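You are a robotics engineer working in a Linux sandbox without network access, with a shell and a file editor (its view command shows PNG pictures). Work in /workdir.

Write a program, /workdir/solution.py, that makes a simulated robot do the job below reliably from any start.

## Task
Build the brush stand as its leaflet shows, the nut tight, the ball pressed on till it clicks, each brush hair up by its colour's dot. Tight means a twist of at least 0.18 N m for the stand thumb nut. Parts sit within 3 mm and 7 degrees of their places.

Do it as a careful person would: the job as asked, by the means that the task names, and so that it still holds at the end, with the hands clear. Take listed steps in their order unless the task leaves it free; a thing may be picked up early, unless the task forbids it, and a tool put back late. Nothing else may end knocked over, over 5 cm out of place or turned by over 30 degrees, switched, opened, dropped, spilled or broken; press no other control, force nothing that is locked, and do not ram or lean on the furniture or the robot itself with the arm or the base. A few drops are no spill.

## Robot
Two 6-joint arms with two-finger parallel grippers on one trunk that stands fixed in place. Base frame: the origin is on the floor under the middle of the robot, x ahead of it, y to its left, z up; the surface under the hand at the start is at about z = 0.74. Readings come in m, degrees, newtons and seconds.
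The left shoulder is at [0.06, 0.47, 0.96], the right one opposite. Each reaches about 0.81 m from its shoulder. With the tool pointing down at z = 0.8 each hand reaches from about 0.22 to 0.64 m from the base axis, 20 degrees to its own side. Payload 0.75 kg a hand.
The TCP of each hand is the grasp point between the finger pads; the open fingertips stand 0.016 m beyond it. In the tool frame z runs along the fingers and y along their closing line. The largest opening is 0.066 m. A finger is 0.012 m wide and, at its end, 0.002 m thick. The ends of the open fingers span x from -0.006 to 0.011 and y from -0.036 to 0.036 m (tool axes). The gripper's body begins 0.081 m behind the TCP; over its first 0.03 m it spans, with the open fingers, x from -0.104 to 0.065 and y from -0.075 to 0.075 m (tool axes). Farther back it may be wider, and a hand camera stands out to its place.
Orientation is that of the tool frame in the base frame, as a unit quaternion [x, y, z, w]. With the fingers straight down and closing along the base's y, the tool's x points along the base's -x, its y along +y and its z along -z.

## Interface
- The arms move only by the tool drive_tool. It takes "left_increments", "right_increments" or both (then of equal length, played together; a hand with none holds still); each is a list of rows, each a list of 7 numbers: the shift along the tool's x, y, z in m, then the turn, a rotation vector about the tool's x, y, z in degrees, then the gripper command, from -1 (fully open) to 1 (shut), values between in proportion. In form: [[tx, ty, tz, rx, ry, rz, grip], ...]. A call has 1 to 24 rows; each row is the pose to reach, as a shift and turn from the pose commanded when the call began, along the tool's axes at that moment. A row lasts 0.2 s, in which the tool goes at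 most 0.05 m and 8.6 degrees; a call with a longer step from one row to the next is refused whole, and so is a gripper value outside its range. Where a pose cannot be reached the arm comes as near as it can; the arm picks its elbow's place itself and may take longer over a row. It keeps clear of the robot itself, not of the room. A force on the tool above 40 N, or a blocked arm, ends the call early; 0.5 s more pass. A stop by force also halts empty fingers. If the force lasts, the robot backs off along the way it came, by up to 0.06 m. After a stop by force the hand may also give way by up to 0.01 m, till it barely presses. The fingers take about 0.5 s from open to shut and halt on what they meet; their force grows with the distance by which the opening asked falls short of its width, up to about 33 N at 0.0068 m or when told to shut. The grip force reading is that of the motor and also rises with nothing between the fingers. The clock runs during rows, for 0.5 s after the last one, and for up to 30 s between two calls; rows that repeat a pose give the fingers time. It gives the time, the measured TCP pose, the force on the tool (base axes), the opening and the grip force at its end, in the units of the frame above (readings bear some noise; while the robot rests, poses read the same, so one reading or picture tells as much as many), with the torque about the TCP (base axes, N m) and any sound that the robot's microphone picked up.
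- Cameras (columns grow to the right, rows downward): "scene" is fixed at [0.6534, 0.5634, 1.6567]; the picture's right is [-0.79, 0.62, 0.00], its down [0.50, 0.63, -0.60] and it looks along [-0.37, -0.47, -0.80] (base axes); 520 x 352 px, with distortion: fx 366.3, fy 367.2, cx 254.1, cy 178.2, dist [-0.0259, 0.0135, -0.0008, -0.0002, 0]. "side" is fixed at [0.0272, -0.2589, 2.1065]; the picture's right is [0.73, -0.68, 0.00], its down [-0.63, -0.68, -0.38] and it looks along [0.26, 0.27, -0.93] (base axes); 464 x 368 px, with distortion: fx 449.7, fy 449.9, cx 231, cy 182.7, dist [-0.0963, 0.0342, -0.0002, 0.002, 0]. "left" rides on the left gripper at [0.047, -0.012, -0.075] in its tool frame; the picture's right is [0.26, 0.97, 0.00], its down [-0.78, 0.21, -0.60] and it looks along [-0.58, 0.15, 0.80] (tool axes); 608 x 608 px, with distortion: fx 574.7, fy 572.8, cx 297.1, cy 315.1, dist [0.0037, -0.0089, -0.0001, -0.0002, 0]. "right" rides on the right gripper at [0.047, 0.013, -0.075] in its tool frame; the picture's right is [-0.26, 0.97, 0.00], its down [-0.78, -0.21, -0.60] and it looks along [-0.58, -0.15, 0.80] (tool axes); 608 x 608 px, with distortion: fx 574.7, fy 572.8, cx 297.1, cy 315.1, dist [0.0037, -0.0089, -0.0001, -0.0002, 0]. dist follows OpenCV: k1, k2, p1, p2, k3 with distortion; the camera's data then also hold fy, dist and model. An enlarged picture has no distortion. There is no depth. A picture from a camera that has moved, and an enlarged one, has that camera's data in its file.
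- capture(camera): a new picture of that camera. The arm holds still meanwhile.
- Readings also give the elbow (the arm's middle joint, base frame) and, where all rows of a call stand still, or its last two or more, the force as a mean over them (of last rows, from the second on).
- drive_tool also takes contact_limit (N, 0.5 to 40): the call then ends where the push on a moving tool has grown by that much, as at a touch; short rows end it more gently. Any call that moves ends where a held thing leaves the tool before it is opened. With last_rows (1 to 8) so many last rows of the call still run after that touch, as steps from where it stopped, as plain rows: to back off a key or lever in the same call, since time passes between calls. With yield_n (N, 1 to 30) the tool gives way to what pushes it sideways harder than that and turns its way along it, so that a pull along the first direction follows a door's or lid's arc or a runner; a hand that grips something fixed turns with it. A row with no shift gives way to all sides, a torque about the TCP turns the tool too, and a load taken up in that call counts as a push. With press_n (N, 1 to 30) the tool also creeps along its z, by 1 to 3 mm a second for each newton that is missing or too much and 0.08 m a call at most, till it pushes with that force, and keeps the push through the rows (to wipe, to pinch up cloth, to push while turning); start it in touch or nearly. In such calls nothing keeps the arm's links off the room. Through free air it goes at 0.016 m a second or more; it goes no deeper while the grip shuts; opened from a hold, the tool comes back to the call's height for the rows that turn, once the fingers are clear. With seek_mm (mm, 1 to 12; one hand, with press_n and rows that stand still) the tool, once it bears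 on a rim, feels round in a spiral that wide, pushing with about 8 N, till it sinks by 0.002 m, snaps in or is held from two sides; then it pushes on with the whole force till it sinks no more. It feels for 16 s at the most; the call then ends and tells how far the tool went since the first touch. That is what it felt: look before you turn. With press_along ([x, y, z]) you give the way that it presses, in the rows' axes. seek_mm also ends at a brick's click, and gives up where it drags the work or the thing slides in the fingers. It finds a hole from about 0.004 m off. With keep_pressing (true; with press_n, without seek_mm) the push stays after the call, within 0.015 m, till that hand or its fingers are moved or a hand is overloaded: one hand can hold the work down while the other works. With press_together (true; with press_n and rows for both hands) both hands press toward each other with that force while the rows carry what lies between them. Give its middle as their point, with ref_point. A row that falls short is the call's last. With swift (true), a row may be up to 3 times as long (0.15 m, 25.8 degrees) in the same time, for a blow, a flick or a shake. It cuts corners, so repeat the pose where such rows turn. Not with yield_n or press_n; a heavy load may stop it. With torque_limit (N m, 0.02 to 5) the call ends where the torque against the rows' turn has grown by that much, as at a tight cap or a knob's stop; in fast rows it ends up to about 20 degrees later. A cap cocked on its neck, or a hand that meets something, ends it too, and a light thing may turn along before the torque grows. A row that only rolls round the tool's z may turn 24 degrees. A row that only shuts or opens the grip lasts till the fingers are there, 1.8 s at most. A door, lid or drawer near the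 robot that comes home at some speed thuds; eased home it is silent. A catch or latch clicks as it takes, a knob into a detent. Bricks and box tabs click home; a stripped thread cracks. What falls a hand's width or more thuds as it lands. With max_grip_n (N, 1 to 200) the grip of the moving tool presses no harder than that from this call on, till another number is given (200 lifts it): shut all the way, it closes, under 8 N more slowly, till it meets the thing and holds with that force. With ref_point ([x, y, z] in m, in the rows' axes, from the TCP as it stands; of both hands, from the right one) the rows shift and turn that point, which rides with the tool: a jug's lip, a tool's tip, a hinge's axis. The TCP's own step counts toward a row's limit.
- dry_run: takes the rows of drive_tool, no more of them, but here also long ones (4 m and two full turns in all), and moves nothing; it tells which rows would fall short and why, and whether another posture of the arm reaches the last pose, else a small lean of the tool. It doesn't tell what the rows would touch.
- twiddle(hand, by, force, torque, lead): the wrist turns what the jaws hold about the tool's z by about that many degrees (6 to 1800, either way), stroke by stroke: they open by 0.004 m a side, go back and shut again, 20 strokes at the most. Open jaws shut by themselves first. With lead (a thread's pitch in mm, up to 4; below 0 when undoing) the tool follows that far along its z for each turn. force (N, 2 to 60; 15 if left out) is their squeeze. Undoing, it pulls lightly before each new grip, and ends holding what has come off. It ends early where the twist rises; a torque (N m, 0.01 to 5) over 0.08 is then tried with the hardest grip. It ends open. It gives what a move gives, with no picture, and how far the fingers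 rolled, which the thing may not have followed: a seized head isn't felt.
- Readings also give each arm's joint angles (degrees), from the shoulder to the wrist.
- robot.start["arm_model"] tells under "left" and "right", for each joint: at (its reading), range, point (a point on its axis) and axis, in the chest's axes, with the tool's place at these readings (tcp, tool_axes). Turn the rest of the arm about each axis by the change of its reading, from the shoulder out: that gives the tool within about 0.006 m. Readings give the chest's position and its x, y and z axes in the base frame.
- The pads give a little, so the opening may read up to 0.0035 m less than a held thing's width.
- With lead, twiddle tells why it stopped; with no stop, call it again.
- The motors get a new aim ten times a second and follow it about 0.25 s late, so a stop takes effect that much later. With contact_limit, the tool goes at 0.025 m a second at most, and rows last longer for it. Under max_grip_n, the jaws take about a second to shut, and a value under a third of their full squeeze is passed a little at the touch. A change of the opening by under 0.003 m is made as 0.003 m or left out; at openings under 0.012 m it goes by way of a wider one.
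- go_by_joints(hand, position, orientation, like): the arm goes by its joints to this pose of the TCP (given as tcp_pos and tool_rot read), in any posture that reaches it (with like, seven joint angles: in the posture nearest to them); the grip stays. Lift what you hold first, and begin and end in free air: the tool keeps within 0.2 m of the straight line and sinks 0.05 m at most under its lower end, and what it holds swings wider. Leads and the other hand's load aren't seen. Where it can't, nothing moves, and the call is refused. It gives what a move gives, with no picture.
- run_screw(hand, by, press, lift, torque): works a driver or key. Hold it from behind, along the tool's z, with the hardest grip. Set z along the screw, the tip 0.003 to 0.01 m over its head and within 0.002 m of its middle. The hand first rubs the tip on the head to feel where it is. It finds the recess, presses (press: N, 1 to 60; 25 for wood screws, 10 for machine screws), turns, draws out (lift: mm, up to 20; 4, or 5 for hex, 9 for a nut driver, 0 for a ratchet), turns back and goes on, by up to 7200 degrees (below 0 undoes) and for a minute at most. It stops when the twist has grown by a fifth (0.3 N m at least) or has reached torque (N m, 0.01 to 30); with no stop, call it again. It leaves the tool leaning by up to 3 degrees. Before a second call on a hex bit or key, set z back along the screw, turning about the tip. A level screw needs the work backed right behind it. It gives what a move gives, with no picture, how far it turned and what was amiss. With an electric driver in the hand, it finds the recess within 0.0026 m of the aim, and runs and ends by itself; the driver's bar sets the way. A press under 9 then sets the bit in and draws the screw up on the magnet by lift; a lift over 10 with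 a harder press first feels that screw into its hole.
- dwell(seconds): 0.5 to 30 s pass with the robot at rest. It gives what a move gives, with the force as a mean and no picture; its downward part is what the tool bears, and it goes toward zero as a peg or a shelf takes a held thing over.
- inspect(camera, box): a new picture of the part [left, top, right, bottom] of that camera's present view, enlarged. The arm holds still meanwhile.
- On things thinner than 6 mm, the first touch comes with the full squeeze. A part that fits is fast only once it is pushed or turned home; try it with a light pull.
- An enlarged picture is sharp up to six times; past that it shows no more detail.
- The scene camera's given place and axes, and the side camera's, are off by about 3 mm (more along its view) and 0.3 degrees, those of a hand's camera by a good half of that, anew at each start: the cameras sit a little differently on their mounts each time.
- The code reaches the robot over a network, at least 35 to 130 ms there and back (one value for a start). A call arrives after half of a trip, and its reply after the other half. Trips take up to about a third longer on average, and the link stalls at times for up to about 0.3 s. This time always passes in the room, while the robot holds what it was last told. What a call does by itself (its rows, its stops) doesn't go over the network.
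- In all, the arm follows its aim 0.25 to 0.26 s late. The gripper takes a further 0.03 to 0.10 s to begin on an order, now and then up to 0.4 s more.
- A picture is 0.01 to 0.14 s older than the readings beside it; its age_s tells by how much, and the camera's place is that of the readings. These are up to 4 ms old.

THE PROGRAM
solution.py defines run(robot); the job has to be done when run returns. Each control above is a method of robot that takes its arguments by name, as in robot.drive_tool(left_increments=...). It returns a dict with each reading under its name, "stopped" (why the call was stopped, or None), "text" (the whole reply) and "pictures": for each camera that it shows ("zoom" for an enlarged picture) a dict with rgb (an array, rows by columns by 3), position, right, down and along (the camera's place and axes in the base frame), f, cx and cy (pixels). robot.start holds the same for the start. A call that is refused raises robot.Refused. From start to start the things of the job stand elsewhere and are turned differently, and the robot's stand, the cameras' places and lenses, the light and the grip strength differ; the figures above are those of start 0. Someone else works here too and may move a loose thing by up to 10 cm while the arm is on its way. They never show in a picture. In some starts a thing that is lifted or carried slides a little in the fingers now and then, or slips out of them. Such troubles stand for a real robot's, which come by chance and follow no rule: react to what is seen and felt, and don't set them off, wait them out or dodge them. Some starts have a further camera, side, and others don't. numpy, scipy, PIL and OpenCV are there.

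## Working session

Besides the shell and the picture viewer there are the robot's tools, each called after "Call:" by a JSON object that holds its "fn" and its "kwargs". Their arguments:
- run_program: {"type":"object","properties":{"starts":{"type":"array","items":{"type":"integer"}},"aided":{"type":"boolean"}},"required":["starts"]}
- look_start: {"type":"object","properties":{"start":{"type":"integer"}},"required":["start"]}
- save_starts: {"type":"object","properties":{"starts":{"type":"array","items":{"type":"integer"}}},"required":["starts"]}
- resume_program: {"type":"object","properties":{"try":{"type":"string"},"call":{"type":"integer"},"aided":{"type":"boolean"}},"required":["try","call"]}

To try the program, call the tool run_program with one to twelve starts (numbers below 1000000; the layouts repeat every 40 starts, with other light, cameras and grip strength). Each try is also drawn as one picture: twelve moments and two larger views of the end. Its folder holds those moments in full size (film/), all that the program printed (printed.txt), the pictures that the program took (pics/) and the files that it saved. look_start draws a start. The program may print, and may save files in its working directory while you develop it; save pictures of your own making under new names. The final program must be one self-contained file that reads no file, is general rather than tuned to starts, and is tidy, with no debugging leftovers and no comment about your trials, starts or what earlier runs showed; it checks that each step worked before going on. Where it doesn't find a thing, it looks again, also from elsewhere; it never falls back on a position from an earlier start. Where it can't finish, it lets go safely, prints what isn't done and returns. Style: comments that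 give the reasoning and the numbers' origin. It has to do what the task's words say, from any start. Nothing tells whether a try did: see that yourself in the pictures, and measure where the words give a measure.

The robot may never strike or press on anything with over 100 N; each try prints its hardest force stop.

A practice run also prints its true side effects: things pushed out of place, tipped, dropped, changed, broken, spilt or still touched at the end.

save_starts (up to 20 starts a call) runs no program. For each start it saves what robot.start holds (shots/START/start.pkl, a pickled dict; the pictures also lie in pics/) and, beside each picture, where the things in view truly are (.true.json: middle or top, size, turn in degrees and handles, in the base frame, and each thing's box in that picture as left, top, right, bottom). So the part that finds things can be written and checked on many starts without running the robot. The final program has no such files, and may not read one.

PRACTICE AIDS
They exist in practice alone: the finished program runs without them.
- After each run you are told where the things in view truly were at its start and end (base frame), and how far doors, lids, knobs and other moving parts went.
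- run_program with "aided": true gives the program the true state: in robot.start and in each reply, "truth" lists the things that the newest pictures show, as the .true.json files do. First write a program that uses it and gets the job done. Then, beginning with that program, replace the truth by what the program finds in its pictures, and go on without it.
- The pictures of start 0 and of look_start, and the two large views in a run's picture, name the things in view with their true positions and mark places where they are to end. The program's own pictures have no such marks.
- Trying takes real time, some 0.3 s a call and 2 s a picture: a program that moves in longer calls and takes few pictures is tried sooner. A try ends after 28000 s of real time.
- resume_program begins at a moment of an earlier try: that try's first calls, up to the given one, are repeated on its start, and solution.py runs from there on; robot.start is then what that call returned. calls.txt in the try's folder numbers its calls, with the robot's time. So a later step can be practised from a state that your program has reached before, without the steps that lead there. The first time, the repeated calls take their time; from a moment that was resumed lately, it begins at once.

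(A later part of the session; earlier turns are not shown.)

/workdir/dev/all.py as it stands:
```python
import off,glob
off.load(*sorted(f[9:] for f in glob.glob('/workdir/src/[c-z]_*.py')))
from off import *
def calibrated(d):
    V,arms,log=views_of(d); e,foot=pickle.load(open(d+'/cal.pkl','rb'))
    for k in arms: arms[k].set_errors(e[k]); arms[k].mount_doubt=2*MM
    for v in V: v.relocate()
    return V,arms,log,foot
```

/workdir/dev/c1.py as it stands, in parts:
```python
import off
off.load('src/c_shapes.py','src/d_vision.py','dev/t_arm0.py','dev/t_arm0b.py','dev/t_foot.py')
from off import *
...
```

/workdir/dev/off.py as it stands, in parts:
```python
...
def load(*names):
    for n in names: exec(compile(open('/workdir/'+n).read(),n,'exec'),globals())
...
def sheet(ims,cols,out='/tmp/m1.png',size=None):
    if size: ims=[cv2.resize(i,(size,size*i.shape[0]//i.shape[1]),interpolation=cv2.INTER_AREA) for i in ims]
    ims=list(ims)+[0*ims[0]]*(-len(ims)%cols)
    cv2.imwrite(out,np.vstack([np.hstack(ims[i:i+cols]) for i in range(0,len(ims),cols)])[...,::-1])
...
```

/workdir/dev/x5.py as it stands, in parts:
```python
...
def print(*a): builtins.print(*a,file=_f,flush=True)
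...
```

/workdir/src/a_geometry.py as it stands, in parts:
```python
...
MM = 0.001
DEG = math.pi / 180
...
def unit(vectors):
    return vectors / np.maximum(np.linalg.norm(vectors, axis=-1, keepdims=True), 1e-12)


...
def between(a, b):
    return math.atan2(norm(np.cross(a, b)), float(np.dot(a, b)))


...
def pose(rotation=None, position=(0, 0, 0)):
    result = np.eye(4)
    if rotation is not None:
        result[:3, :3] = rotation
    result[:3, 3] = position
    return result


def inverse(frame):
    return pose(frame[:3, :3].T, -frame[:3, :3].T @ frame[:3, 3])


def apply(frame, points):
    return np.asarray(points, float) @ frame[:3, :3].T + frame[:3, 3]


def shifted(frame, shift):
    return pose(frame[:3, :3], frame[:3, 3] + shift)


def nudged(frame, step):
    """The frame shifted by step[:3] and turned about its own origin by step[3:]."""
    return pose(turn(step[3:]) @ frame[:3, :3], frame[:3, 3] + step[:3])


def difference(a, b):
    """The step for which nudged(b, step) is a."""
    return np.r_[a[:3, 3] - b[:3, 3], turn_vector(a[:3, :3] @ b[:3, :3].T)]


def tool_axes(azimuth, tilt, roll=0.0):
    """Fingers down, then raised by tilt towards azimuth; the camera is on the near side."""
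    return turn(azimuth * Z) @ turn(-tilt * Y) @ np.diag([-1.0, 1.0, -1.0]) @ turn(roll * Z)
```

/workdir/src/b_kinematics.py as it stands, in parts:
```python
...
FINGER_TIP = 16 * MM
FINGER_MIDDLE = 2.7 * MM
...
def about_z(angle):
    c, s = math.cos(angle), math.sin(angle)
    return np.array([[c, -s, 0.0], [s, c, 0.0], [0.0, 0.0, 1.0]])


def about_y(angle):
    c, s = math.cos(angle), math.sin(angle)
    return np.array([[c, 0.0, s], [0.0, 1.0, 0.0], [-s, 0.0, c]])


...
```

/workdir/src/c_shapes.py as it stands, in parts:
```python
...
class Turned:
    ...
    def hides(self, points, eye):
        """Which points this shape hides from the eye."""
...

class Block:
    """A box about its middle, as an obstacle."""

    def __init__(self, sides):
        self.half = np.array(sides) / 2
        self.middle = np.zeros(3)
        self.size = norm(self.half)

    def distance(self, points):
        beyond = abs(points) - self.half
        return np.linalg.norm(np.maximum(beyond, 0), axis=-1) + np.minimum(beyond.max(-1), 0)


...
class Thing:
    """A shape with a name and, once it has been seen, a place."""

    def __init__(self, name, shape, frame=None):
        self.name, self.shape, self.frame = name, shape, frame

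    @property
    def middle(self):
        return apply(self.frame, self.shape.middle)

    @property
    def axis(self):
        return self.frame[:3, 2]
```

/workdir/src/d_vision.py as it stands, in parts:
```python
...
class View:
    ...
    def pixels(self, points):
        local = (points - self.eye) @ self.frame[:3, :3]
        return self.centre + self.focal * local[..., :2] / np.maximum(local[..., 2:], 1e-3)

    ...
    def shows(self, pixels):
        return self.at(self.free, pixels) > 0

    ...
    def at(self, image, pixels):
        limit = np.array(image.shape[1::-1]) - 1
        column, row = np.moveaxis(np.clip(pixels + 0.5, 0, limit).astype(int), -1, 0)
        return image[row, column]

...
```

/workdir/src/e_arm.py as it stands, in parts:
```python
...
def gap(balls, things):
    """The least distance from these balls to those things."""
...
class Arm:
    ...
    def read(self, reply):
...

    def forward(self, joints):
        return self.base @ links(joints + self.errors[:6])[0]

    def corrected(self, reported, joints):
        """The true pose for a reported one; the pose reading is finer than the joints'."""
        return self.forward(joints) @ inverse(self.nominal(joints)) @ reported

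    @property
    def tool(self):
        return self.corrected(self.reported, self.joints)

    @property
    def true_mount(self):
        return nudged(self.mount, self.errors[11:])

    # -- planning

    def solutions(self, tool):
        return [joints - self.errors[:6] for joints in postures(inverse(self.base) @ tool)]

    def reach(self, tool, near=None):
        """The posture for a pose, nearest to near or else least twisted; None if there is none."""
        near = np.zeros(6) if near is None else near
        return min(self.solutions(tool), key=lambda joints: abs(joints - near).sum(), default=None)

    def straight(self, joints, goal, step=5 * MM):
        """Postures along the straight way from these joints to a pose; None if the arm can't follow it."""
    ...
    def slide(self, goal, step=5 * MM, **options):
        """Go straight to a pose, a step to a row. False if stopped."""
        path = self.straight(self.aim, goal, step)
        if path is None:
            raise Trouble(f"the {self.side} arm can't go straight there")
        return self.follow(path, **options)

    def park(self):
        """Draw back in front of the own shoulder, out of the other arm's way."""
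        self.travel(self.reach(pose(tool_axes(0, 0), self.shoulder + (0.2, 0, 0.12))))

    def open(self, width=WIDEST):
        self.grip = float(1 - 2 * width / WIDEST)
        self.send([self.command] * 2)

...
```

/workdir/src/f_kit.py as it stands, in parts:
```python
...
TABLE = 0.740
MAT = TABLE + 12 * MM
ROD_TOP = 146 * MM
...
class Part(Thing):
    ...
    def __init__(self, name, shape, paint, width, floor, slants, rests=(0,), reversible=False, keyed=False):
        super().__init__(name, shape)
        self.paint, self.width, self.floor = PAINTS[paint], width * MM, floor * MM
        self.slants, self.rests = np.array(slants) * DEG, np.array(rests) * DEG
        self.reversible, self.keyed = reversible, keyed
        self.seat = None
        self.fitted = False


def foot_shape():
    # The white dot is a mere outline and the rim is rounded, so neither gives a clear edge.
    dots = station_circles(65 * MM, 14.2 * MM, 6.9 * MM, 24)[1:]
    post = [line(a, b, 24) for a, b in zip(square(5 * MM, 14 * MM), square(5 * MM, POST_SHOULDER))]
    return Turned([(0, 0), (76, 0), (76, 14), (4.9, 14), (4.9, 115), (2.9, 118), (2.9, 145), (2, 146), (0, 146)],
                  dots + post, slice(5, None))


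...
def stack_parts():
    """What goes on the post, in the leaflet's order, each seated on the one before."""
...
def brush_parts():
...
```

```bash
cd /workdir; cat dev/off.py dev/d1.py; ls runs runs/014_start7 | head -60; head -c 2500 s2.txt
```

```text
"""offline helpers: load(*src files) into this namespace; shots(run)"""
import sys,pickle,glob,os,json,time
def load(*names):
    for n in names: exec(compile(open('/workdir/'+n).read(),n,'exec'),globals())
load('src/a_geometry.py','src/b_kinematics.py')
np.set_printoptions(precision=4,suppress=True,linewidth=190)
def shots(d):
    log=pickle.load(open(d+'/log.pkl','rb'))
    files=sorted((f for f in glob.glob(d+'/pics/*.png') if not os.path.basename(f).startswith('000_')),key=lambda f:int(os.path.basename(f).split('_')[0]))
    out=[];last=log[0][2];i=0;notes={}
    for n,k,r in log:
        if n=='note': notes=dict(notes,**k)
        elif n in('capture','inspect'):
            pic=dict(list(r['pictures'].values())[0]); pic['file']=files[i] if i<len(files) else None; i+=1
            out.append(dict(pic=pic,cam=k['camera'],read=last,truth=r.get('truth'),notes=notes,zoom=n=='inspect',call=r.get('call')))
        elif 'time_s' in r: last=r
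    return out,log
def rgb(s): return cv2.imread(s['pic']['file'])[...,::-1].copy()
def sheet(ims,cols,out='/tmp/m1.png',size=None):
    if size: ims=[cv2.resize(i,(size,size*i.shape[0]//i.shape[1]),interpolation=cv2.INTER_AREA) for i in ims]
    ims=list(ims)+[0*ims[0]]*(-len(ims)%cols)
    cv2.imwrite(out,np.vstack([np.hstack(ims[i:i+cols]) for i in range(0,len(ims),cols)])[...,::-1])
class Fake:
    def __init__(s,log): s.start=log[0][2]
    def note(s,**k): pass
def say(*a): print(*a)
def views_of(d):
    S,log=shots(d); arms={k:Arm(Fake(log),k,lambda:[]) for k in('left','right')}; V=[]
    for s in S:
        if s['cam'] not in arms or not s['pic']['file']: continue
        A=arms[s['cam']]; A.read(s['read']); v=View(dict(s['pic'],rgb=rgb(s)),A); v.shot=s; V.append(v)
    return V,arms,log
def draw(v,items,text='',others=()):
    im=v.rgb.copy()
    for c in cv2.findContours(v.free,1,1)[0]: cv2.polylines(im,[c],True,(0,160,255),1)
    for shape,fr in items:
        P,px,n=v.outline(shape,fr,others)
        if len(px)==0: continue
        o,c=edge_offsets(v,px,n,2)
        for u,oo,cc in zip(px,o,c): cv2.circle(im,(int(u[0]*16),int(u[1]*16)),20,(0,255,0) if cc>0 and abs(oo)<1 else (255,0,255),-1,cv2.LINE_AA,4)
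    cv2.putText(im,text,(8,26),0,.8,(0,0,0),4);cv2.putText(im,text,(8,26),0,.8,(255,255,0),2)
    return im
from all import *
FOOT=foot_shape()
for d in sys.argv[1:]:
    V,arms,log,foot=calibrated(d); V=[v for v in V if not v.shot['zoom']]
    T=log[0][2]['truth']; off=foot[:3,3]-T[0]['centre']; off[2]=0
    for a in arms.values():
        W=np.array([f[1] for v in V if v.arm is a and (f:=find_foot(FOOT,v))]); w=W[W.max(1).argmin()]; a.balance=(w.mean()/w).astype(np.float32)
    print(d,[a.balance for a in arms.values()])
    SV=[v for v in V if v.arm.side=='left'][:6]+[v for v in V if v.arm.side=='right'][:6]
    for p in stack_parts():
        t0=time.time(); C=find_part(p,SV); t=[t for t in T if p.name in t['name']]
        U=[]
        for s,f in C:
            m=apply(f,p.shape.middle)
            if all(norm(m-u[1])>.025 for u in U): U.append((s,m,between(f[:3,2],Z)/DEG))
        print('  %-12s %.1fs'%(p.name,time.time()-t0),t and t[0]['tilt'],' | '.join('%.2f %s %d'%(s,((m-off-(t[0]['centre'] if t else 0))*1e3).round(),a) for s,m,a in U[:3]))
runs:
003_start11
004_start0
005_start18
005_start24
005_start3
006_start3
007_start3
008_start3
009_start3
010_start24
010_start3
011_start3
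012_start3
013_start3
014_start11
014_start13
014_start31
014_start7

runs/014_start7:
cal.pkl
calls.txt
film
film.png
log.pkl
out.txt
pics
printed.txt
solution.py
## brush stand foot
 0	 brush stand foot [0.472, 0.039, 0.825] [0.152, 0.152, 0.146] -89.0 0 [0.752, 0.898]
 1	 brush stand foot [0.467, -0.047, 0.825] [0.152, 0.152, 0.146] -90.0 0 [0.752, 0.898]
 2	 brush stand foot [0.471, 0.104, 0.825] [0.152, 0.152, 0.146] -90.0 0 [0.752, 0.898]
 3	 brush stand foot [0.465, 0.01, 0.825] [0.152, 0.152, 0.146] -90.0 0 [0.752, 0.898]
 4	 brush stand foot [0.465, -0.04, 0.825] [0.152, 0.152, 0.146] -90.0 0 [0.752, 0.898]
 5	 brush stand foot [0.516, 0.065, 0.825] [0.152, 0.152, 0.146] -89.0 0 [0.752, 0.898]
 6	 brush stand foot [0.522, 0.105, 0.825] [0.152, 0.152, 0.146] -92.0 0 [0.752, 0.898]
 7	 brush stand foot [0.518, -0.007, 0.825] [0.152, 0.152, 0.146] -90.0 0 [0.752, 0.898]
 8	 brush stand foot [0.46, 0.153, 0.825] [0.152, 0.152, 0.146] -91.0 0 [0.752, 0.898]
 9	 brush stand foot [0.466, 0.047, 0.825] [0.152, 0.152, 0.146] -91.0 0 [0.752, 0.898]
 10	 brush stand foot [0.515, 0.004, 0.825] [0.152, 0.152, 0.146] -90.0 0 [0.752, 0.898]
 11	 brush stand foot [0.47, 0.0, 0.825] [0.152, 0.152, 0.146] -88.0 0 [0.752, 0.898]
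 12	 brush stand foot [0.465, 0.06, 0.825] [0.152, 0.152, 0.146] -90.0 0 [0.752, 0.898]
 13	 brush stand foot [0.513, 0.041, 0.825] [0.152, 0.152, 0.146] -90.0 0 [0.752, 0.898]
 14	 brush stand foot [0.565, 0.054, 0.825] [0.152, 0.152, 0.146] -89.0 0 [0.752, 0.898]
 15	 brush stand foot [0.505, 0.102, 0.825] [0.152, 0.152, 0.146] -90.0 0 [0.752, 0.898]
 16	 brush stand foot [0.468, 0.097, 0.825] [0.152, 0.152, 0.146] -91.0 0 [0.752, 0.898]
 17	 brush stand foot [0.465, -0.04, 0.825] [0.152, 0.152, 0.146] -90.0 0 [0.752, 0.898]
 18	 brush stand foot [0.465, 0.11, 0.825] [0.152, 0.152, 0.146] -90.0 0 [0.752, 0.898]
 19	 brush stand foot [0.465, 0.01, 0.825] [0.152, 0.152, 0.146] -90.0 0 [0.752, 0.898]
 20	 brush stand foot [0.505, 0.061, 0.825] [0.152, 0.152, 0.146] -90.0 0 [0.752, 0.898]
 21	 brush stand foot [0.418, 0.145, 0.825] [0.152, 0.152, 0.146] -90.0 0 [0.752, 0.898]
 22	 brush stand foot [0.459, 0.012, 0.825] [0.152, 0.152, 0.146] -91.0 0 [0.752, 0.898]
 23	 brush stand foot [0.55, 0.039, 0.825] [0.152, 0.152, 0.146] -88.0 0 [0.752, 0.898]
 24	 brush stand foot [0.465, 0.06, 0.825] [0.152, 0.152, 0.146] -90.0 0 [0.752, 0.898]
 25	 brush stand foot [0.565, 0.06, 0.825] [0.152, 0.152, 0.146] -90.0 0 [0.752, 0.898]
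 26	 brush stand foot [0.517, -0.023, 0.825] [0.152, 0.152, 0.146] -92.0 0 [0.752, 0.898]
 27	 brush stand foot [0.41, 0.104, 0.825] [0.152, 0.152, 0.146] -89.0 0 [0.752, 0.898]
 28	 br
```

View /workdir/start0/pics/000_scene.png

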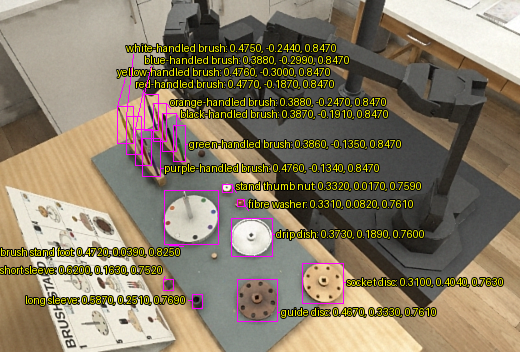

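View /workdir/runs/014_start11/film.png

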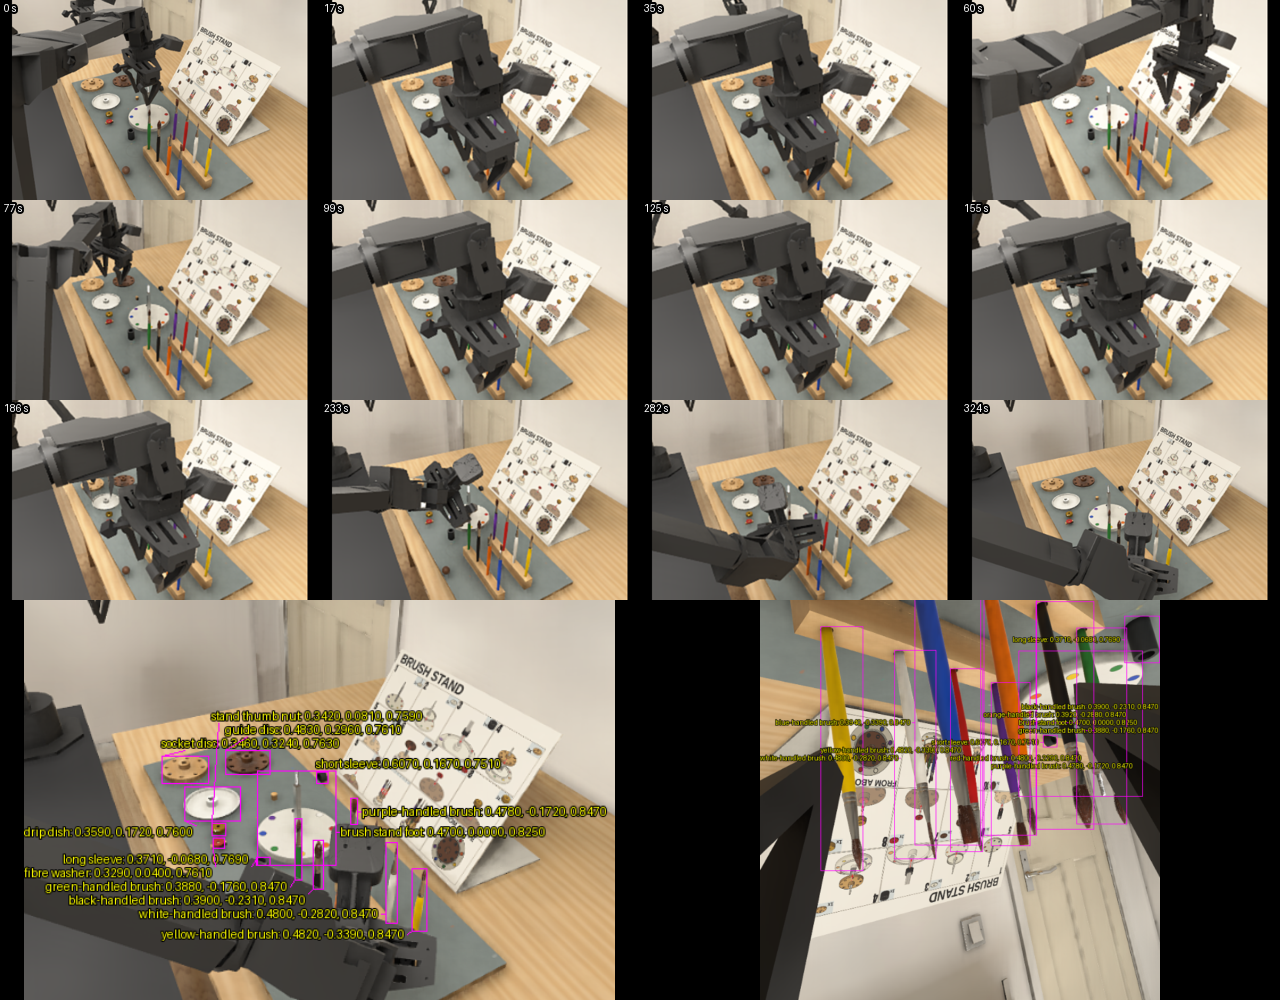

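```bash
cd /workdir/dev && cat > m1.py <<'E'
from all import *
ims=[]
for d in sys.argv[1:]:
    V,arms,log,foot=calibrated(d); V=[v for v in V if not v.shot['zoom']]
    SV=[v for v in V if v.arm.side=='left'][:6]+[v for v in V if v.arm.side=='right'][:6]
    xs=np.arange(.95,.1,-.002); ys=np.arange(.75,-.65,-.002)
    P=np.stack(np.broadcast_arrays(xs[:,None],ys[None],MAT),-1)
    best=np.zeros(P.shape[:2]); im=np.zeros(P.shape,np.uint8)
    for v in SV:
        px=v.pixels(P); w=v.shows(px)*unit(v.eye-P)[...,2]
        m=w>best; im[m]=v.at(v.rgb,px)[m]; best[m]=w[m]
    ims.append(im); print(foot[:3,3],[v.eye.round(2) for v in SV[:6]])
    print({k:v for k,v in log[5][2].items() if k not in('truth','pictures')} if d==sys.argv[1] else '')
sheet(ims,2)
print(log[0][2]['truth'][:3])
E
python m1.py ../runs/014_start{7,11,13,31}; python - <<'E'
import pickle
log=pickle.load(open('/workdir/runs/014_start7/log.pkl','rb'))
r=[l for l in log if l[0]=='drive_tool'][3][2]
print({k:v for k,v in r.items() if k not in('truth',)})
E
```

```text
[ 0.5136 -0.0023  0.752 ] [array([0.22, 0.45, 1.16]), array([0.41, 0.45, 1.15]), array([0.41, 0.3 , 1.15]), array([0.2 , 0.31, 1.16]), array([0.21, 0.13, 1.16]), array([0.36, 0.19, 1.12])]
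{'stopped': None, 'text': "time_s: 10.3\nleft_tcp_pos: [0.2576, 0.4703, 1.0805]\nleft_tool_rot: [0.001, 1.0, 0.003, -0.003]\nleft_wrist_force: [5.6, 1.6, 5.2]\nleft_mean force: [6.56, 0.34, 5.23]\nleft_moment: [-0.08, 0.08, 0.01]\nleft_grip_width: 0.066\nleft_finger_force: 0.0\nleft_joint angles: [0.2, -30.2, 0.0, 114.3, -0.3, 96.3, 0.0]\nleft_elbow: [-0.0391, 0.47, 1.2491]\nright_tcp_pos: [0.2594, -0.4699, 1.0783]\nright_tool_rot: [-0.002, 1.0, -0.001, -0.001]\nright_wrist_force: [6.6, 0.7, 4.7]\nright_mean force: [5.89, 0.23, 4.77]\nright_moment: [-0.02, 0.33, -0.01]\nright_grip_width: 0.066\nright_finger_force: 0.1\nright_joint angles: [0.1, -30.1, 0.0, 114.6, -0.1, 95.7, -0.1]\nright_elbow: [-0.039, -0.47, 1.2489]\nright joints allow a turn about the tool's z of: [170.0, -170.0]\nchest position: [-0.0, 0.0001, 0.96]\nchest axes: [[1.0, 0.0, 0.0], [0.0, 1.0, 0.0], [0.0, 0.0, 1.0]]", 'time_s': 10.3, 'left_tcp_pos': [0.2576, 0.4703, 1.0805], 'left_tool_rot': [0.001, 1.0, 0.003, -0.003], 'left_wrist_force': [5.6, 1.6, 5.2], 'left_mean force': [6.56, 0.34, 5.23], 'left_moment': [-0.08, 0.08, 0.01], 'left_grip_width': 0.066, 'left_finger_force': 0.0, 'left_joint angles': [0.2, -30.2, 0.0, 114.3, -0.3, 96.3, 0.0], 'left_elbow': [-0.0391, 0.47, 1.2491], 'right_tcp_pos': [0.2594, -0.4699, 1.0783], 'right_tool_rot': [-0.002, 1.0, -0.001, -0.001], 'right_wrist_force': [6.6, 0.7, 4.7], 'right_mean force': [5.89, 0.23, 4.77], 'right_moment': [-0.02, 0.33, -0.01], 'right_grip_width': 0.066, 'right_finger_force': 0.1, 'right_joint angles': [0.1, -30.1, 0.0, 114.6, -0.1, 95.7, -0.1], 'right_elbow': [-0.039, -0.47, 1.2489], "right joints allow a turn about the tool's z of": [170.0, -170.0], 'chest position': [-0.0, 0.0001, 0.96], 'chest axes': [[1.0, 0.0, 0.0], [0.0, 1.0, 0.0], [0.0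, 0.0, 1.0]], 'call': 4, 'real': 1.861689567565918}
[ 0.4756 -0.0025  0.752 ] [array([0.23, 0.44, 1.17]), array([0.43, 0.45, 1.15]), array([0.42, 0.3 , 1.15]), array([0.21, 0.3 , 1.17]), array([0.22, 0.13, 1.17]), array([0.37, 0.19, 1.12])]

[0.5145 0.0397 0.752 ] [array([0.23, 0.45, 1.16]), array([0.42, 0.45, 1.15]), array([0.41, 0.3 , 1.15]), array([0.2 , 0.3 , 1.16]), array([0.21, 0.13, 1.16]), array([0.37, 0.18, 1.12])]

[0.5145 0.1459 0.752 ] [array([0.23, 0.45, 1.17]), array([0.42, 0.45, 1.15]), array([0.41, 0.3 , 1.15]), array([0.21, 0.3 , 1.17]), array([0.22, 0.13, 1.17]), array([0.37, 0.18, 1.12])]

[{'name': 'brush stand foot', 'centre': [0.511, 0.144, 0.825], 'size': [0.152, 0.152, 0.146], 'yaw': -91.0, 'tilt': 0, 'foot_top_z': [0.752, 0.898]}, {'name': 'drip dish', 'centre': [0.411, 0.322, 0.76], 'size': [0.111, 0.111, 0.016], 'yaw': -91.0, 'tilt': 0, 'foot_top_z': [0.752, 0.768]}, {'name': 'short sleeve', 'centre': [0.313, 0.25, 0.752], 'size': [0.023, 0.023, 0.014], 'yaw': -31.0, 'tilt': 35, 'foot_top_z': [0.738, 0.767]}]
{'stopped': None, 'text': "time_s: 15.3\nleft_tcp_pos: [0.4584, 0.4626, 1.0685]\nleft_tool_rot: [-0.03, 0.999, -0.002, -0.045]\nleft_wrist_force: [-12.4, 1.2, -6.2]\nleft_mean force: [-10.88, 0.29, -5.05]\nleft_moment: [-0.02, 0.11, 0.02]\nleft_grip_width: 0.066\nleft_finger_force: 0.0\nleft_joint angles: [0.8, 11.4, 0.0, 73.9, 0.5, 100.0, 4.3]\nleft_elbow: [0.1771, 0.468, 1.2421]\nright_tcp_pos: [0.2594, -0.4699, 1.0783]\nright_tool_rot: [-0.002, 1.0, -0.001, -0.001]\nright_wrist_force: [5.3, 2.1, 4.9]\nright_mean force: [5.93, 0.99, 5.09]\nright_moment: [-0.07, 0.31, -0.01]\nright_grip_width: 0.066\nright_finger_force: 0.0\nright_joint angles: [0.1, -30.1, 0.0, 114.6, -0.1, 95.7, -0.1]\nright_elbow: [-0.039, -0.47, 1.2489]\nleft joints allow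 a turn about the tool's z of: [180.0, -170.0]\nchest position: [-0.0, 0.0001, 0.96]\nchest axes: [[1.0, 0.0, 0.0], [0.0, 1.0, 0.0], [0.0, 0.0, 1.0]]", 'time_s': 15.3, 'left_tcp_pos': [0.4584, 0.4626, 1.0685], 'left_tool_rot': [-0.03, 0.999, -0.002, -0.045], 'left_wrist_force': [-12.4, 1.2, -6.2], 'left_mean force': [-10.88, 0.29, -5.05], 'left_moment': [-0.02, 0.11, 0.02], 'left_grip_width': 0.066, 'left_finger_force': 0.0, 'left_joint angles': [0.8, 11.4, 0.0, 73.9, 0.5, 100.0, 4.3], 'left_elbow': [0.1771, 0.468, 1.2421], 'right_tcp_pos': [0.2594, -0.4699, 1.0783], 'right_tool_rot': [-0.002, 1.0, -0.001, -0.001], 'right_wrist_force': [5.3, 2.1, 4.9], 'right_mean force': [5.93, 0.99, 5.09], 'right_moment': [-0.07, 0.31, -0.01], 'right_grip_width': 0.066, 'right_finger_force': 0.0, 'right_joint angles': [0.1, -30.1, 0.0, 114.6, -0.1, 95.7, -0.1], 'right_elbow': [-0.039, -0.47, 1.2489], "left joints allow a turn about the tool's z of": [180.0, -170.0], 'chest position': [-0.0, 0.0001, 0.96], 'chest axes': [[1.0, 0.0, 0.0], [0.0, 1.0, 0.0], [0.0, 0.0, 1.0]], 'pictures': {}, 'call': 7, 'real': 1.3108129501342773}
```

View /tmp/m1.png

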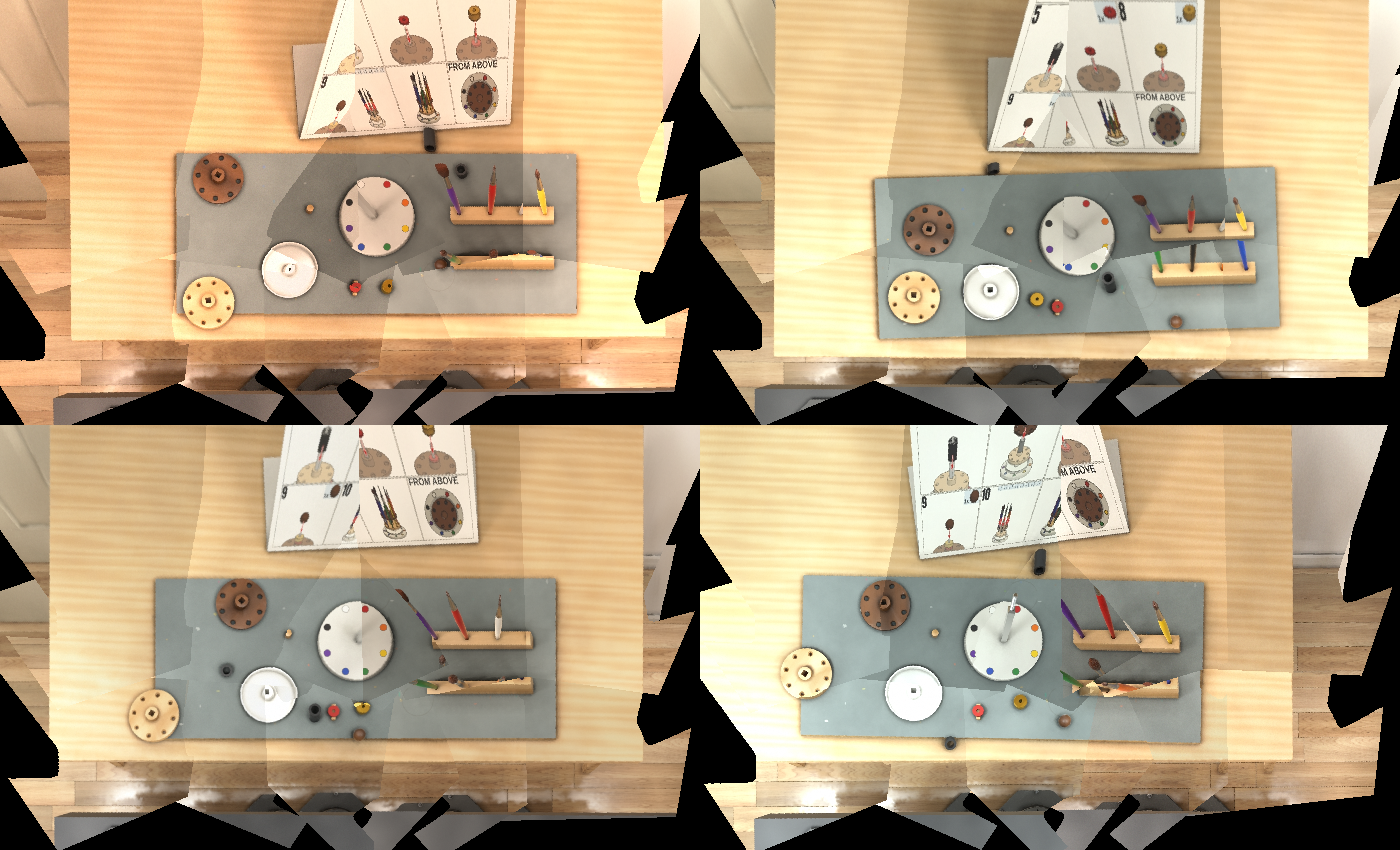

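```bash
cd /workdir && python - <<'E'
import re
s=open('src/c_shapes.py').read()
s=s.replace('''class Block:
''','''class Group:
    """Several things taken as one shape, in the frame of the first."""

    def __init__(self, things):
        self.members = [(thing.shape, inverse(things[0].frame) @ thing.frame) for thing in things]
        self.middle, self.radius = things[0].shape.middle, things[0].shape.radius

    def outline(self, eye):
        columns = []
        for shape, place in self.members:
            points, tangents, shown = shape.outline(apply(inverse(place), eye))
            points = apply(place, points)
            for other, there in self.members:
                if other is not shape:
                    shown &= ~other.hides(apply(inverse(there), points), apply(inverse(there), eye))
            columns.append((points, tangents @ place[:3, :3].T, shown))
        return [np.concatenate(column) for column in zip(*columns)]


class Block:
''')
open('src/c_shapes.py','w').write(s)
s=open('src/e_arm.py').read()
s=s.replace('''    def park(self):''','''    @property
    def aimed(self):
        return self.forward(self.aim)

    def move_to(self, goal, step=5 * MM, **options):
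        """Slide to a pose, allowing for the amount by which the tool now misses its aim."""
        return self.slide(nudged(goal, difference(self.aimed, self.tool)), step, **options)

    def move_by(self, shift, step=5 * MM, **options):
        return self.slide(shifted(self.aimed, shift), step, **options)

    def park(self):''')
open('src/e_arm.py','w').write(s)
E
cat > src/h_planning.py <<'E'
# ---------------------------------------------------------------------------
# Choosing an arm and a grip that suit both ends of a move
# ---------------------------------------------------------------------------

# The pads pinch a part's axis 6 mm behind the fingertips.
PINCH = np.array([FINGER_MIDDLE, 0, FINGER_TIP - 6 * MM])
# From this far back along the fingers the camera sees a part above the fingertips.
BACK_OFF = 45 * MM


def holding(part, azimuth, slant):
    """The tool's pose in the frame of a part that it holds, a fingertip's lower corner at the part's floor."""
    height = part.floor + 6 * MM * math.cos(slant) + 5.6 * MM * abs(math.sin(slant))
    return pose(tool_axes(azimuth, slant), height * Z) @ pose(position=-PINCH)


def behind(tool, distance):
    return tool @ pose(position=-distance * Z)


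def strain(path):
    """How unfit postures are for fine work: near full stretch, wrist nearly straight, or much twisted."""
    path = np.array(path)
    return (max(0, 3 - path[:, 2].min() / (20 * DEG)) + max(0, 2.5 - abs(path[:, 4]).min() / (10 * DEG))
            + 0.15 * abs(path[:, 3]).max() + 0.1 * abs(path[:, 5]).max())


class Stance:
    """A posture that holds a part at rest, with the ways from there upward and back along the fingers."""

    def __init__(self, arm, part, frame, hold, joints, up, back, things):
        self.arm, self.part, self.frame, self.hold = arm, part, frame, hold
        self.joints, self.above, self.behind = joints, up[-1], back[-1]
        self.path, self.things = [joints, *back, *up], things
        self.strain = strain(self.path)
        self.opening = None

    @functools.cached_property
    def crowding(self):
        """The cost of the best opening for the fingers here, which it also sets; infinite if none fits."""
        close = [thing for thing in self.things if thing.close] + [Thing("itself", self.part.shape, self.frame)]
        strangers = [thing for thing in self.things if not thing.close]
        least = math.inf
        for play, cost in ((14 * MM, 0), (7 * MM, 0.7)):
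            room = 12 * MM
            for joints in self.path:
                balls = self.arm.balls(joints, self.part.width + play)
                room = min(room, gap(balls, strangers)) if gap(balls, close) > 1 * MM else 0
                if room < 2 * MM:
                    break
            else:
                if (cost := cost + 3 * (1 - room / (12 * MM))) < least:
                    least, self.opening = cost, self.part.width + play
            if least <= 0.7:
                break
        return least


def stances(arm, part, frame, slant, lift, things):
    """Each stance for a part in this pose, under the azimuth of its grip in whole degrees."""
    for azimuth in range(0, 360, 10):
        hold = holding(part, azimuth * DEG, slant)
        tool = frame @ hold
        for joints in arm.solutions(tool) if tool[2, 2] < 0.05 else ():
            up = arm.straight(joints, shifted(tool, lift * Z), 15 * MM)
            if up and (back := arm.straight(joints, behind(tool, BACK_OFF), 15 * MM)):
                yield azimuth, Stance(arm, part, frame, hold, joints, up, back, things)


def plan_move(arms, part, goal, rise, descent):
    """The best pair of stances for taking a part from where it lies to a goal; None if there is none."""
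    pairs = []
    for arm in arms:
        things = [thing for thing in arm.obstacles() if thing is not part]
        for rank, slant in enumerate(part.slants):
            ends = list(stances(arm, part, goal, slant, descent, things))
            for frame in part.either_way() if ends else ():
                for (a, start), (b, end) in itertools.product(stances(arm, part, frame, slant, rise, things), ends):
                    if not part.keyed or (a - b) % 90 == 0:
                        pairs.append((0.25 * rank + 0.5 * start.strain + end.strain, start, end))
    least, best = math.inf, None
    for cost, start, end in sorted(pairs, key=lambda pair: pair[0]):
        if cost < least and cost + end.crowding < least and cost + end.crowding + start.crowding < least:
            least, best = cost + end.crowding + start.crowding, (start, end)
    return best


E
python - <<'E'
s=open('/workdir/src/c_shapes.py').read()
s=s.replace('''    """A shape with a name and, once it has been seen, a place."""

    def __init__(self, name, shape, frame=None):
        self.name, self.shape, self.frame = name, shape, frame
''','''    """A shape with a name and, once it has been seen, a place. The fingers may come close to some."""

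    def __init__(self, name, shape, frame=None, close=False):
        self.name, self.shape, self.frame, self.close = name, shape, frame, close
''')
open('/workdir/src/c_shapes.py','w').write(s)
s=open('/workdir/src/f_kit.py').read()
s=s.replace('''        self.fitted = False

''','''        self.fitted = False

    def either_way(self):
        """Its pose and, if it is reversible, the same with the other end taken as its top."""
        return [self.frame] + [self.frame @ pose(about_y(math.pi), self.shape.height * Z)] * self.reversible

''')
open('/workdir/src/f_kit.py','w').write(s)
E
cat > dev/t_truth.py <<'E'
def true_frame(part, t, off):
    """rough frame from a truth entry"""
    R=about_z(t['yaw']*DEG)
    if t['tilt']>60 and 'sleeve' in part.name: R=about_y(math.pi/2)
    return pose(R,np.array(t['centre'])+off)@pose(position=-part.shape.middle)
def true_fixtures(foot):
    def blk(n,s,p,close=False): return Thing(n,Block(s),foot@pose(position=p),close)
    return [Thing('table',Block((1,1.6,.1)),pose(position=(.7,0,TABLE-.05)),True),blk('mat',(.32,.8,.024),(-.035,0,-.012),True),
      blk('rack',(.03,.21,.035),(0,-.256,.0175)),blk('rack',(.03,.21,.035),(-.088,-.256,.0175)),
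      Thing('leaflet',Block((.02,.5,.4)),foot@pose(about_y(35*DEG),(.17,0,-.012))@pose(position=(.01,0,.2)))]
E
cat > dev/p1.py <<'E'
from all import *
import off; off.load('dev/t_truth.py'); from off import *
def world(n):
    st=pickle.load(open(f'/workdir/shots/{n}/start.pkl','rb')); T={}
    for f in glob.glob(f'/workdir/shots/{n}/pics/*.true.json'):
        j=json.load(open(f)); j=j if isinstance(j,list) else j.get('things',j)
        for t in j: T[t['name']]=t
    t=T['brush stand foot']; foot=Thing('foot',foot_shape(),pose(about_z((t['yaw']+90)*DEG),(*t['centre'][:2],MAT)),True)
    P=stack_parts()+brush_parts()
    for p in P:
        t=[t for k,t in T.items() if p.name.replace(' brush','-handled') in k]
        if t: p.frame=true_frame(p,t[0],0)
    fx=true_fixtures(foot.frame)
    class R: start=st
    arms=[Arm(R,s,lambda:[foot,*fx,*[p for p in P if p.frame is not None]]) for s in('left','right')]
    arms[0].other,arms[1].other=arms[::-1]
    return arms,foot,P
if __name__=='__main__':
  for n in sys.argv[1:]:
    arms,foot,P=world(n); print('==',n,foot.frame[:2,3])
    for p in P[:8]:
        goal=foot.frame@p.seat
        if p.frame is not None:
            t0=time.time(); r=plan_move(arms,p,goal,.03,MAT+ROD_TOP+.02-goal[2,3])
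            print('%-13s %.1fs'%(p.name,time.time()-t0),r and (r[0].arm.side[0],round(between(r[0].hold[:3,2],-Z)/DEG),*[('%.1f %.1f'%(s.strain,s.crowding),(s.joints/DEG).round().astype(int).tolist()) for s in r]))
        p.frame=goal; p.close=True
E
cd dev && python p1.py 0 14 26 7
```

```text
== 0 [0.472 0.039]
drip dish     0.2s ('l', 50, ('0.2 0.0', [-55, 30, 135, -46, -38, 15]), ('0.4 0.0', [-31, 57, 64, -58, 62, 108]))
short sleeve  0.4s ('l', 55, ('0.3 0.0', [-35, 55, 68, 37, 33, 117]), ('0.4 0.0', [-30, 57, 64, -63, 64, 112]))
socket disc   0.3s ('l', 32, ('0.4 0.0', [-35, 21, 131, 33, 53, -151]), ('0.0 0.0', [-46, 39, 84, -4, 26, 6]))
long sleeve   0.3s ('l', 25, ('0.0 0.0', [-22, 42, 85, -5, 29, 9]), ('0.0 0.0', [-46, 39, 75, -2, 41, 4]))
guide disc    0.3s ('l', 25, ('0.3 0.0', [-8, 30, 110, -40, 39, 103]), ('0.0 0.0', [-46, 37, 73, -2, 45, 4]))
washer        0.3s ('l', 18, ('0.0 0.0', [-56, 32, 106, 5, 25, -11]), ('0.2 0.0', [-46, 41, 62, -1, 58, 3]))
thumb nut     0.2s ('l', 18, ('0.0 0.0', [-59, 39, 91, 0, 32, 0]), ('0.2 0.0', [-46, 41, 62, -1, 60, 3]))
== 14 [0.565 0.054]
drip dish     0.2s ('l', 50, ('0.2 0.0', [-42, 33, 125, -50, -33, 22]), ('0.4 0.0', [-48, 54, 71, 69, 31, -93]))
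short sleeve  0.2s ('l', 48, ('0.9 0.0', [-55, 66, 48, 48, 32, -66]), ('0.3 0.0', [-48, 52, 70, 61, 32, -86]))
socket disc   0.2s ('l', 32, ('0.3 0.0', [-15, 40, 93, 33, 64, -130]), ('0.4 0.0', [-40, 50, 62, 1, 36, -1]))
long sleeve   0.2s ('l', 35, ('0.0 0.0', [-29, 53, 66, 6, 27, -10]), ('0.2 0.0', [-40, 46, 65, 1, 34, -1]))
guide disc    0.2s ('l', 35, ('0.2 0.0', [-22, 45, 85, 42, 25, -64]), ('0.2 0.0', [-42, 44, 63, 12, 39, -20]))
washer        0.1s ('l', 35, ('0.3 0.0', [-59, 52, 70, 37, 69, -117]), ('0.0 0.0', [-40, 43, 64, 1, 38, -1]))
thumb nut     0.1s ('l', 35, ('0.3 0.0', [-43, 43, 89, -49, 26, 76]), ('0.1 0.0', [-40, 43, 63, 1, 39, -1]))
== 26 [ 0.517 -0.023]
drip dish     0.2s ('l', 50, ('0.2 0.0', [-51, 33, 124, -45, -31, 21]), ('0.3 0.0', [-54, 56, 67, 66, 27, -85]))
short sleeve  0.8s None
socket disc   0.2s ('l', 40, ('0.3 0.0', [-29, 46, 84, 7, 90, -172]), ('0.3 0.0', [-46, 50, 65, -9, 25, 13]))
long sleeve   0.2s ('l', 45, ('0.3 0.0', [-48, 56, 64, 55, 43, -88]), ('0.2 0.0', [-51, 47, 68, 33, 25, -44]))
guide disc    0.2s ('l', 45, ('0.4 0.0', [-18, 48, 82, -69, 24, 91]), ('0.2 0.0', [-43, 45, 67, -29, 28, 40]))
washer        0.1s ('r', 35, ('0.2 0.0', [64, 46, 83, -44, 29, 71]), ('0.0 0.0', [44, 40, 70, 4, 35, -7]))
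thumb nut     0.1s ('r', 35, ('0.3 0.0', [61, 42, 92, -52, 29, 84]), ('0.0 0.0', [44, 40, 69, 4, 37, -7]))
== 7 [ 0.518 -0.007]
drip dish     0.2s ('l', 50, ('0.2 0.0', [-50, 32, 126, -45, -33, 20]), ('0.4 0.0', [-54, 54, 71, 69, 27, -90]))
short sleeve  0.9s None
socket disc   0.3s ('l', 40, ('0.2 0.0', [-10, 17, 150, 57, -32, -16]), ('0.1 0.0', [-43, 49, 68, -25, 27, 36]))
long sleeve   0.9s None
guide disc    0.2s ('l', 35, ('0.3 0.0', [-5, 51, 72, -42, 56, 100]), ('0.3 0.0', [-45, 46, 61, -4, 39, 7]))
washer        0.1s ('r', 35, ('0.2 0.0', [64, 47, 80, -42, 29, 67]), ('0.0 0.0', [44, 43, 65, 5, 38, -9]))
thumb nut     0.1s ('r', 35, ('0.3 0.0', [67, 56, 62, -37, 71, 112]), ('0.0 0.0', [44, 42, 64, 5, 39, -9]))
```

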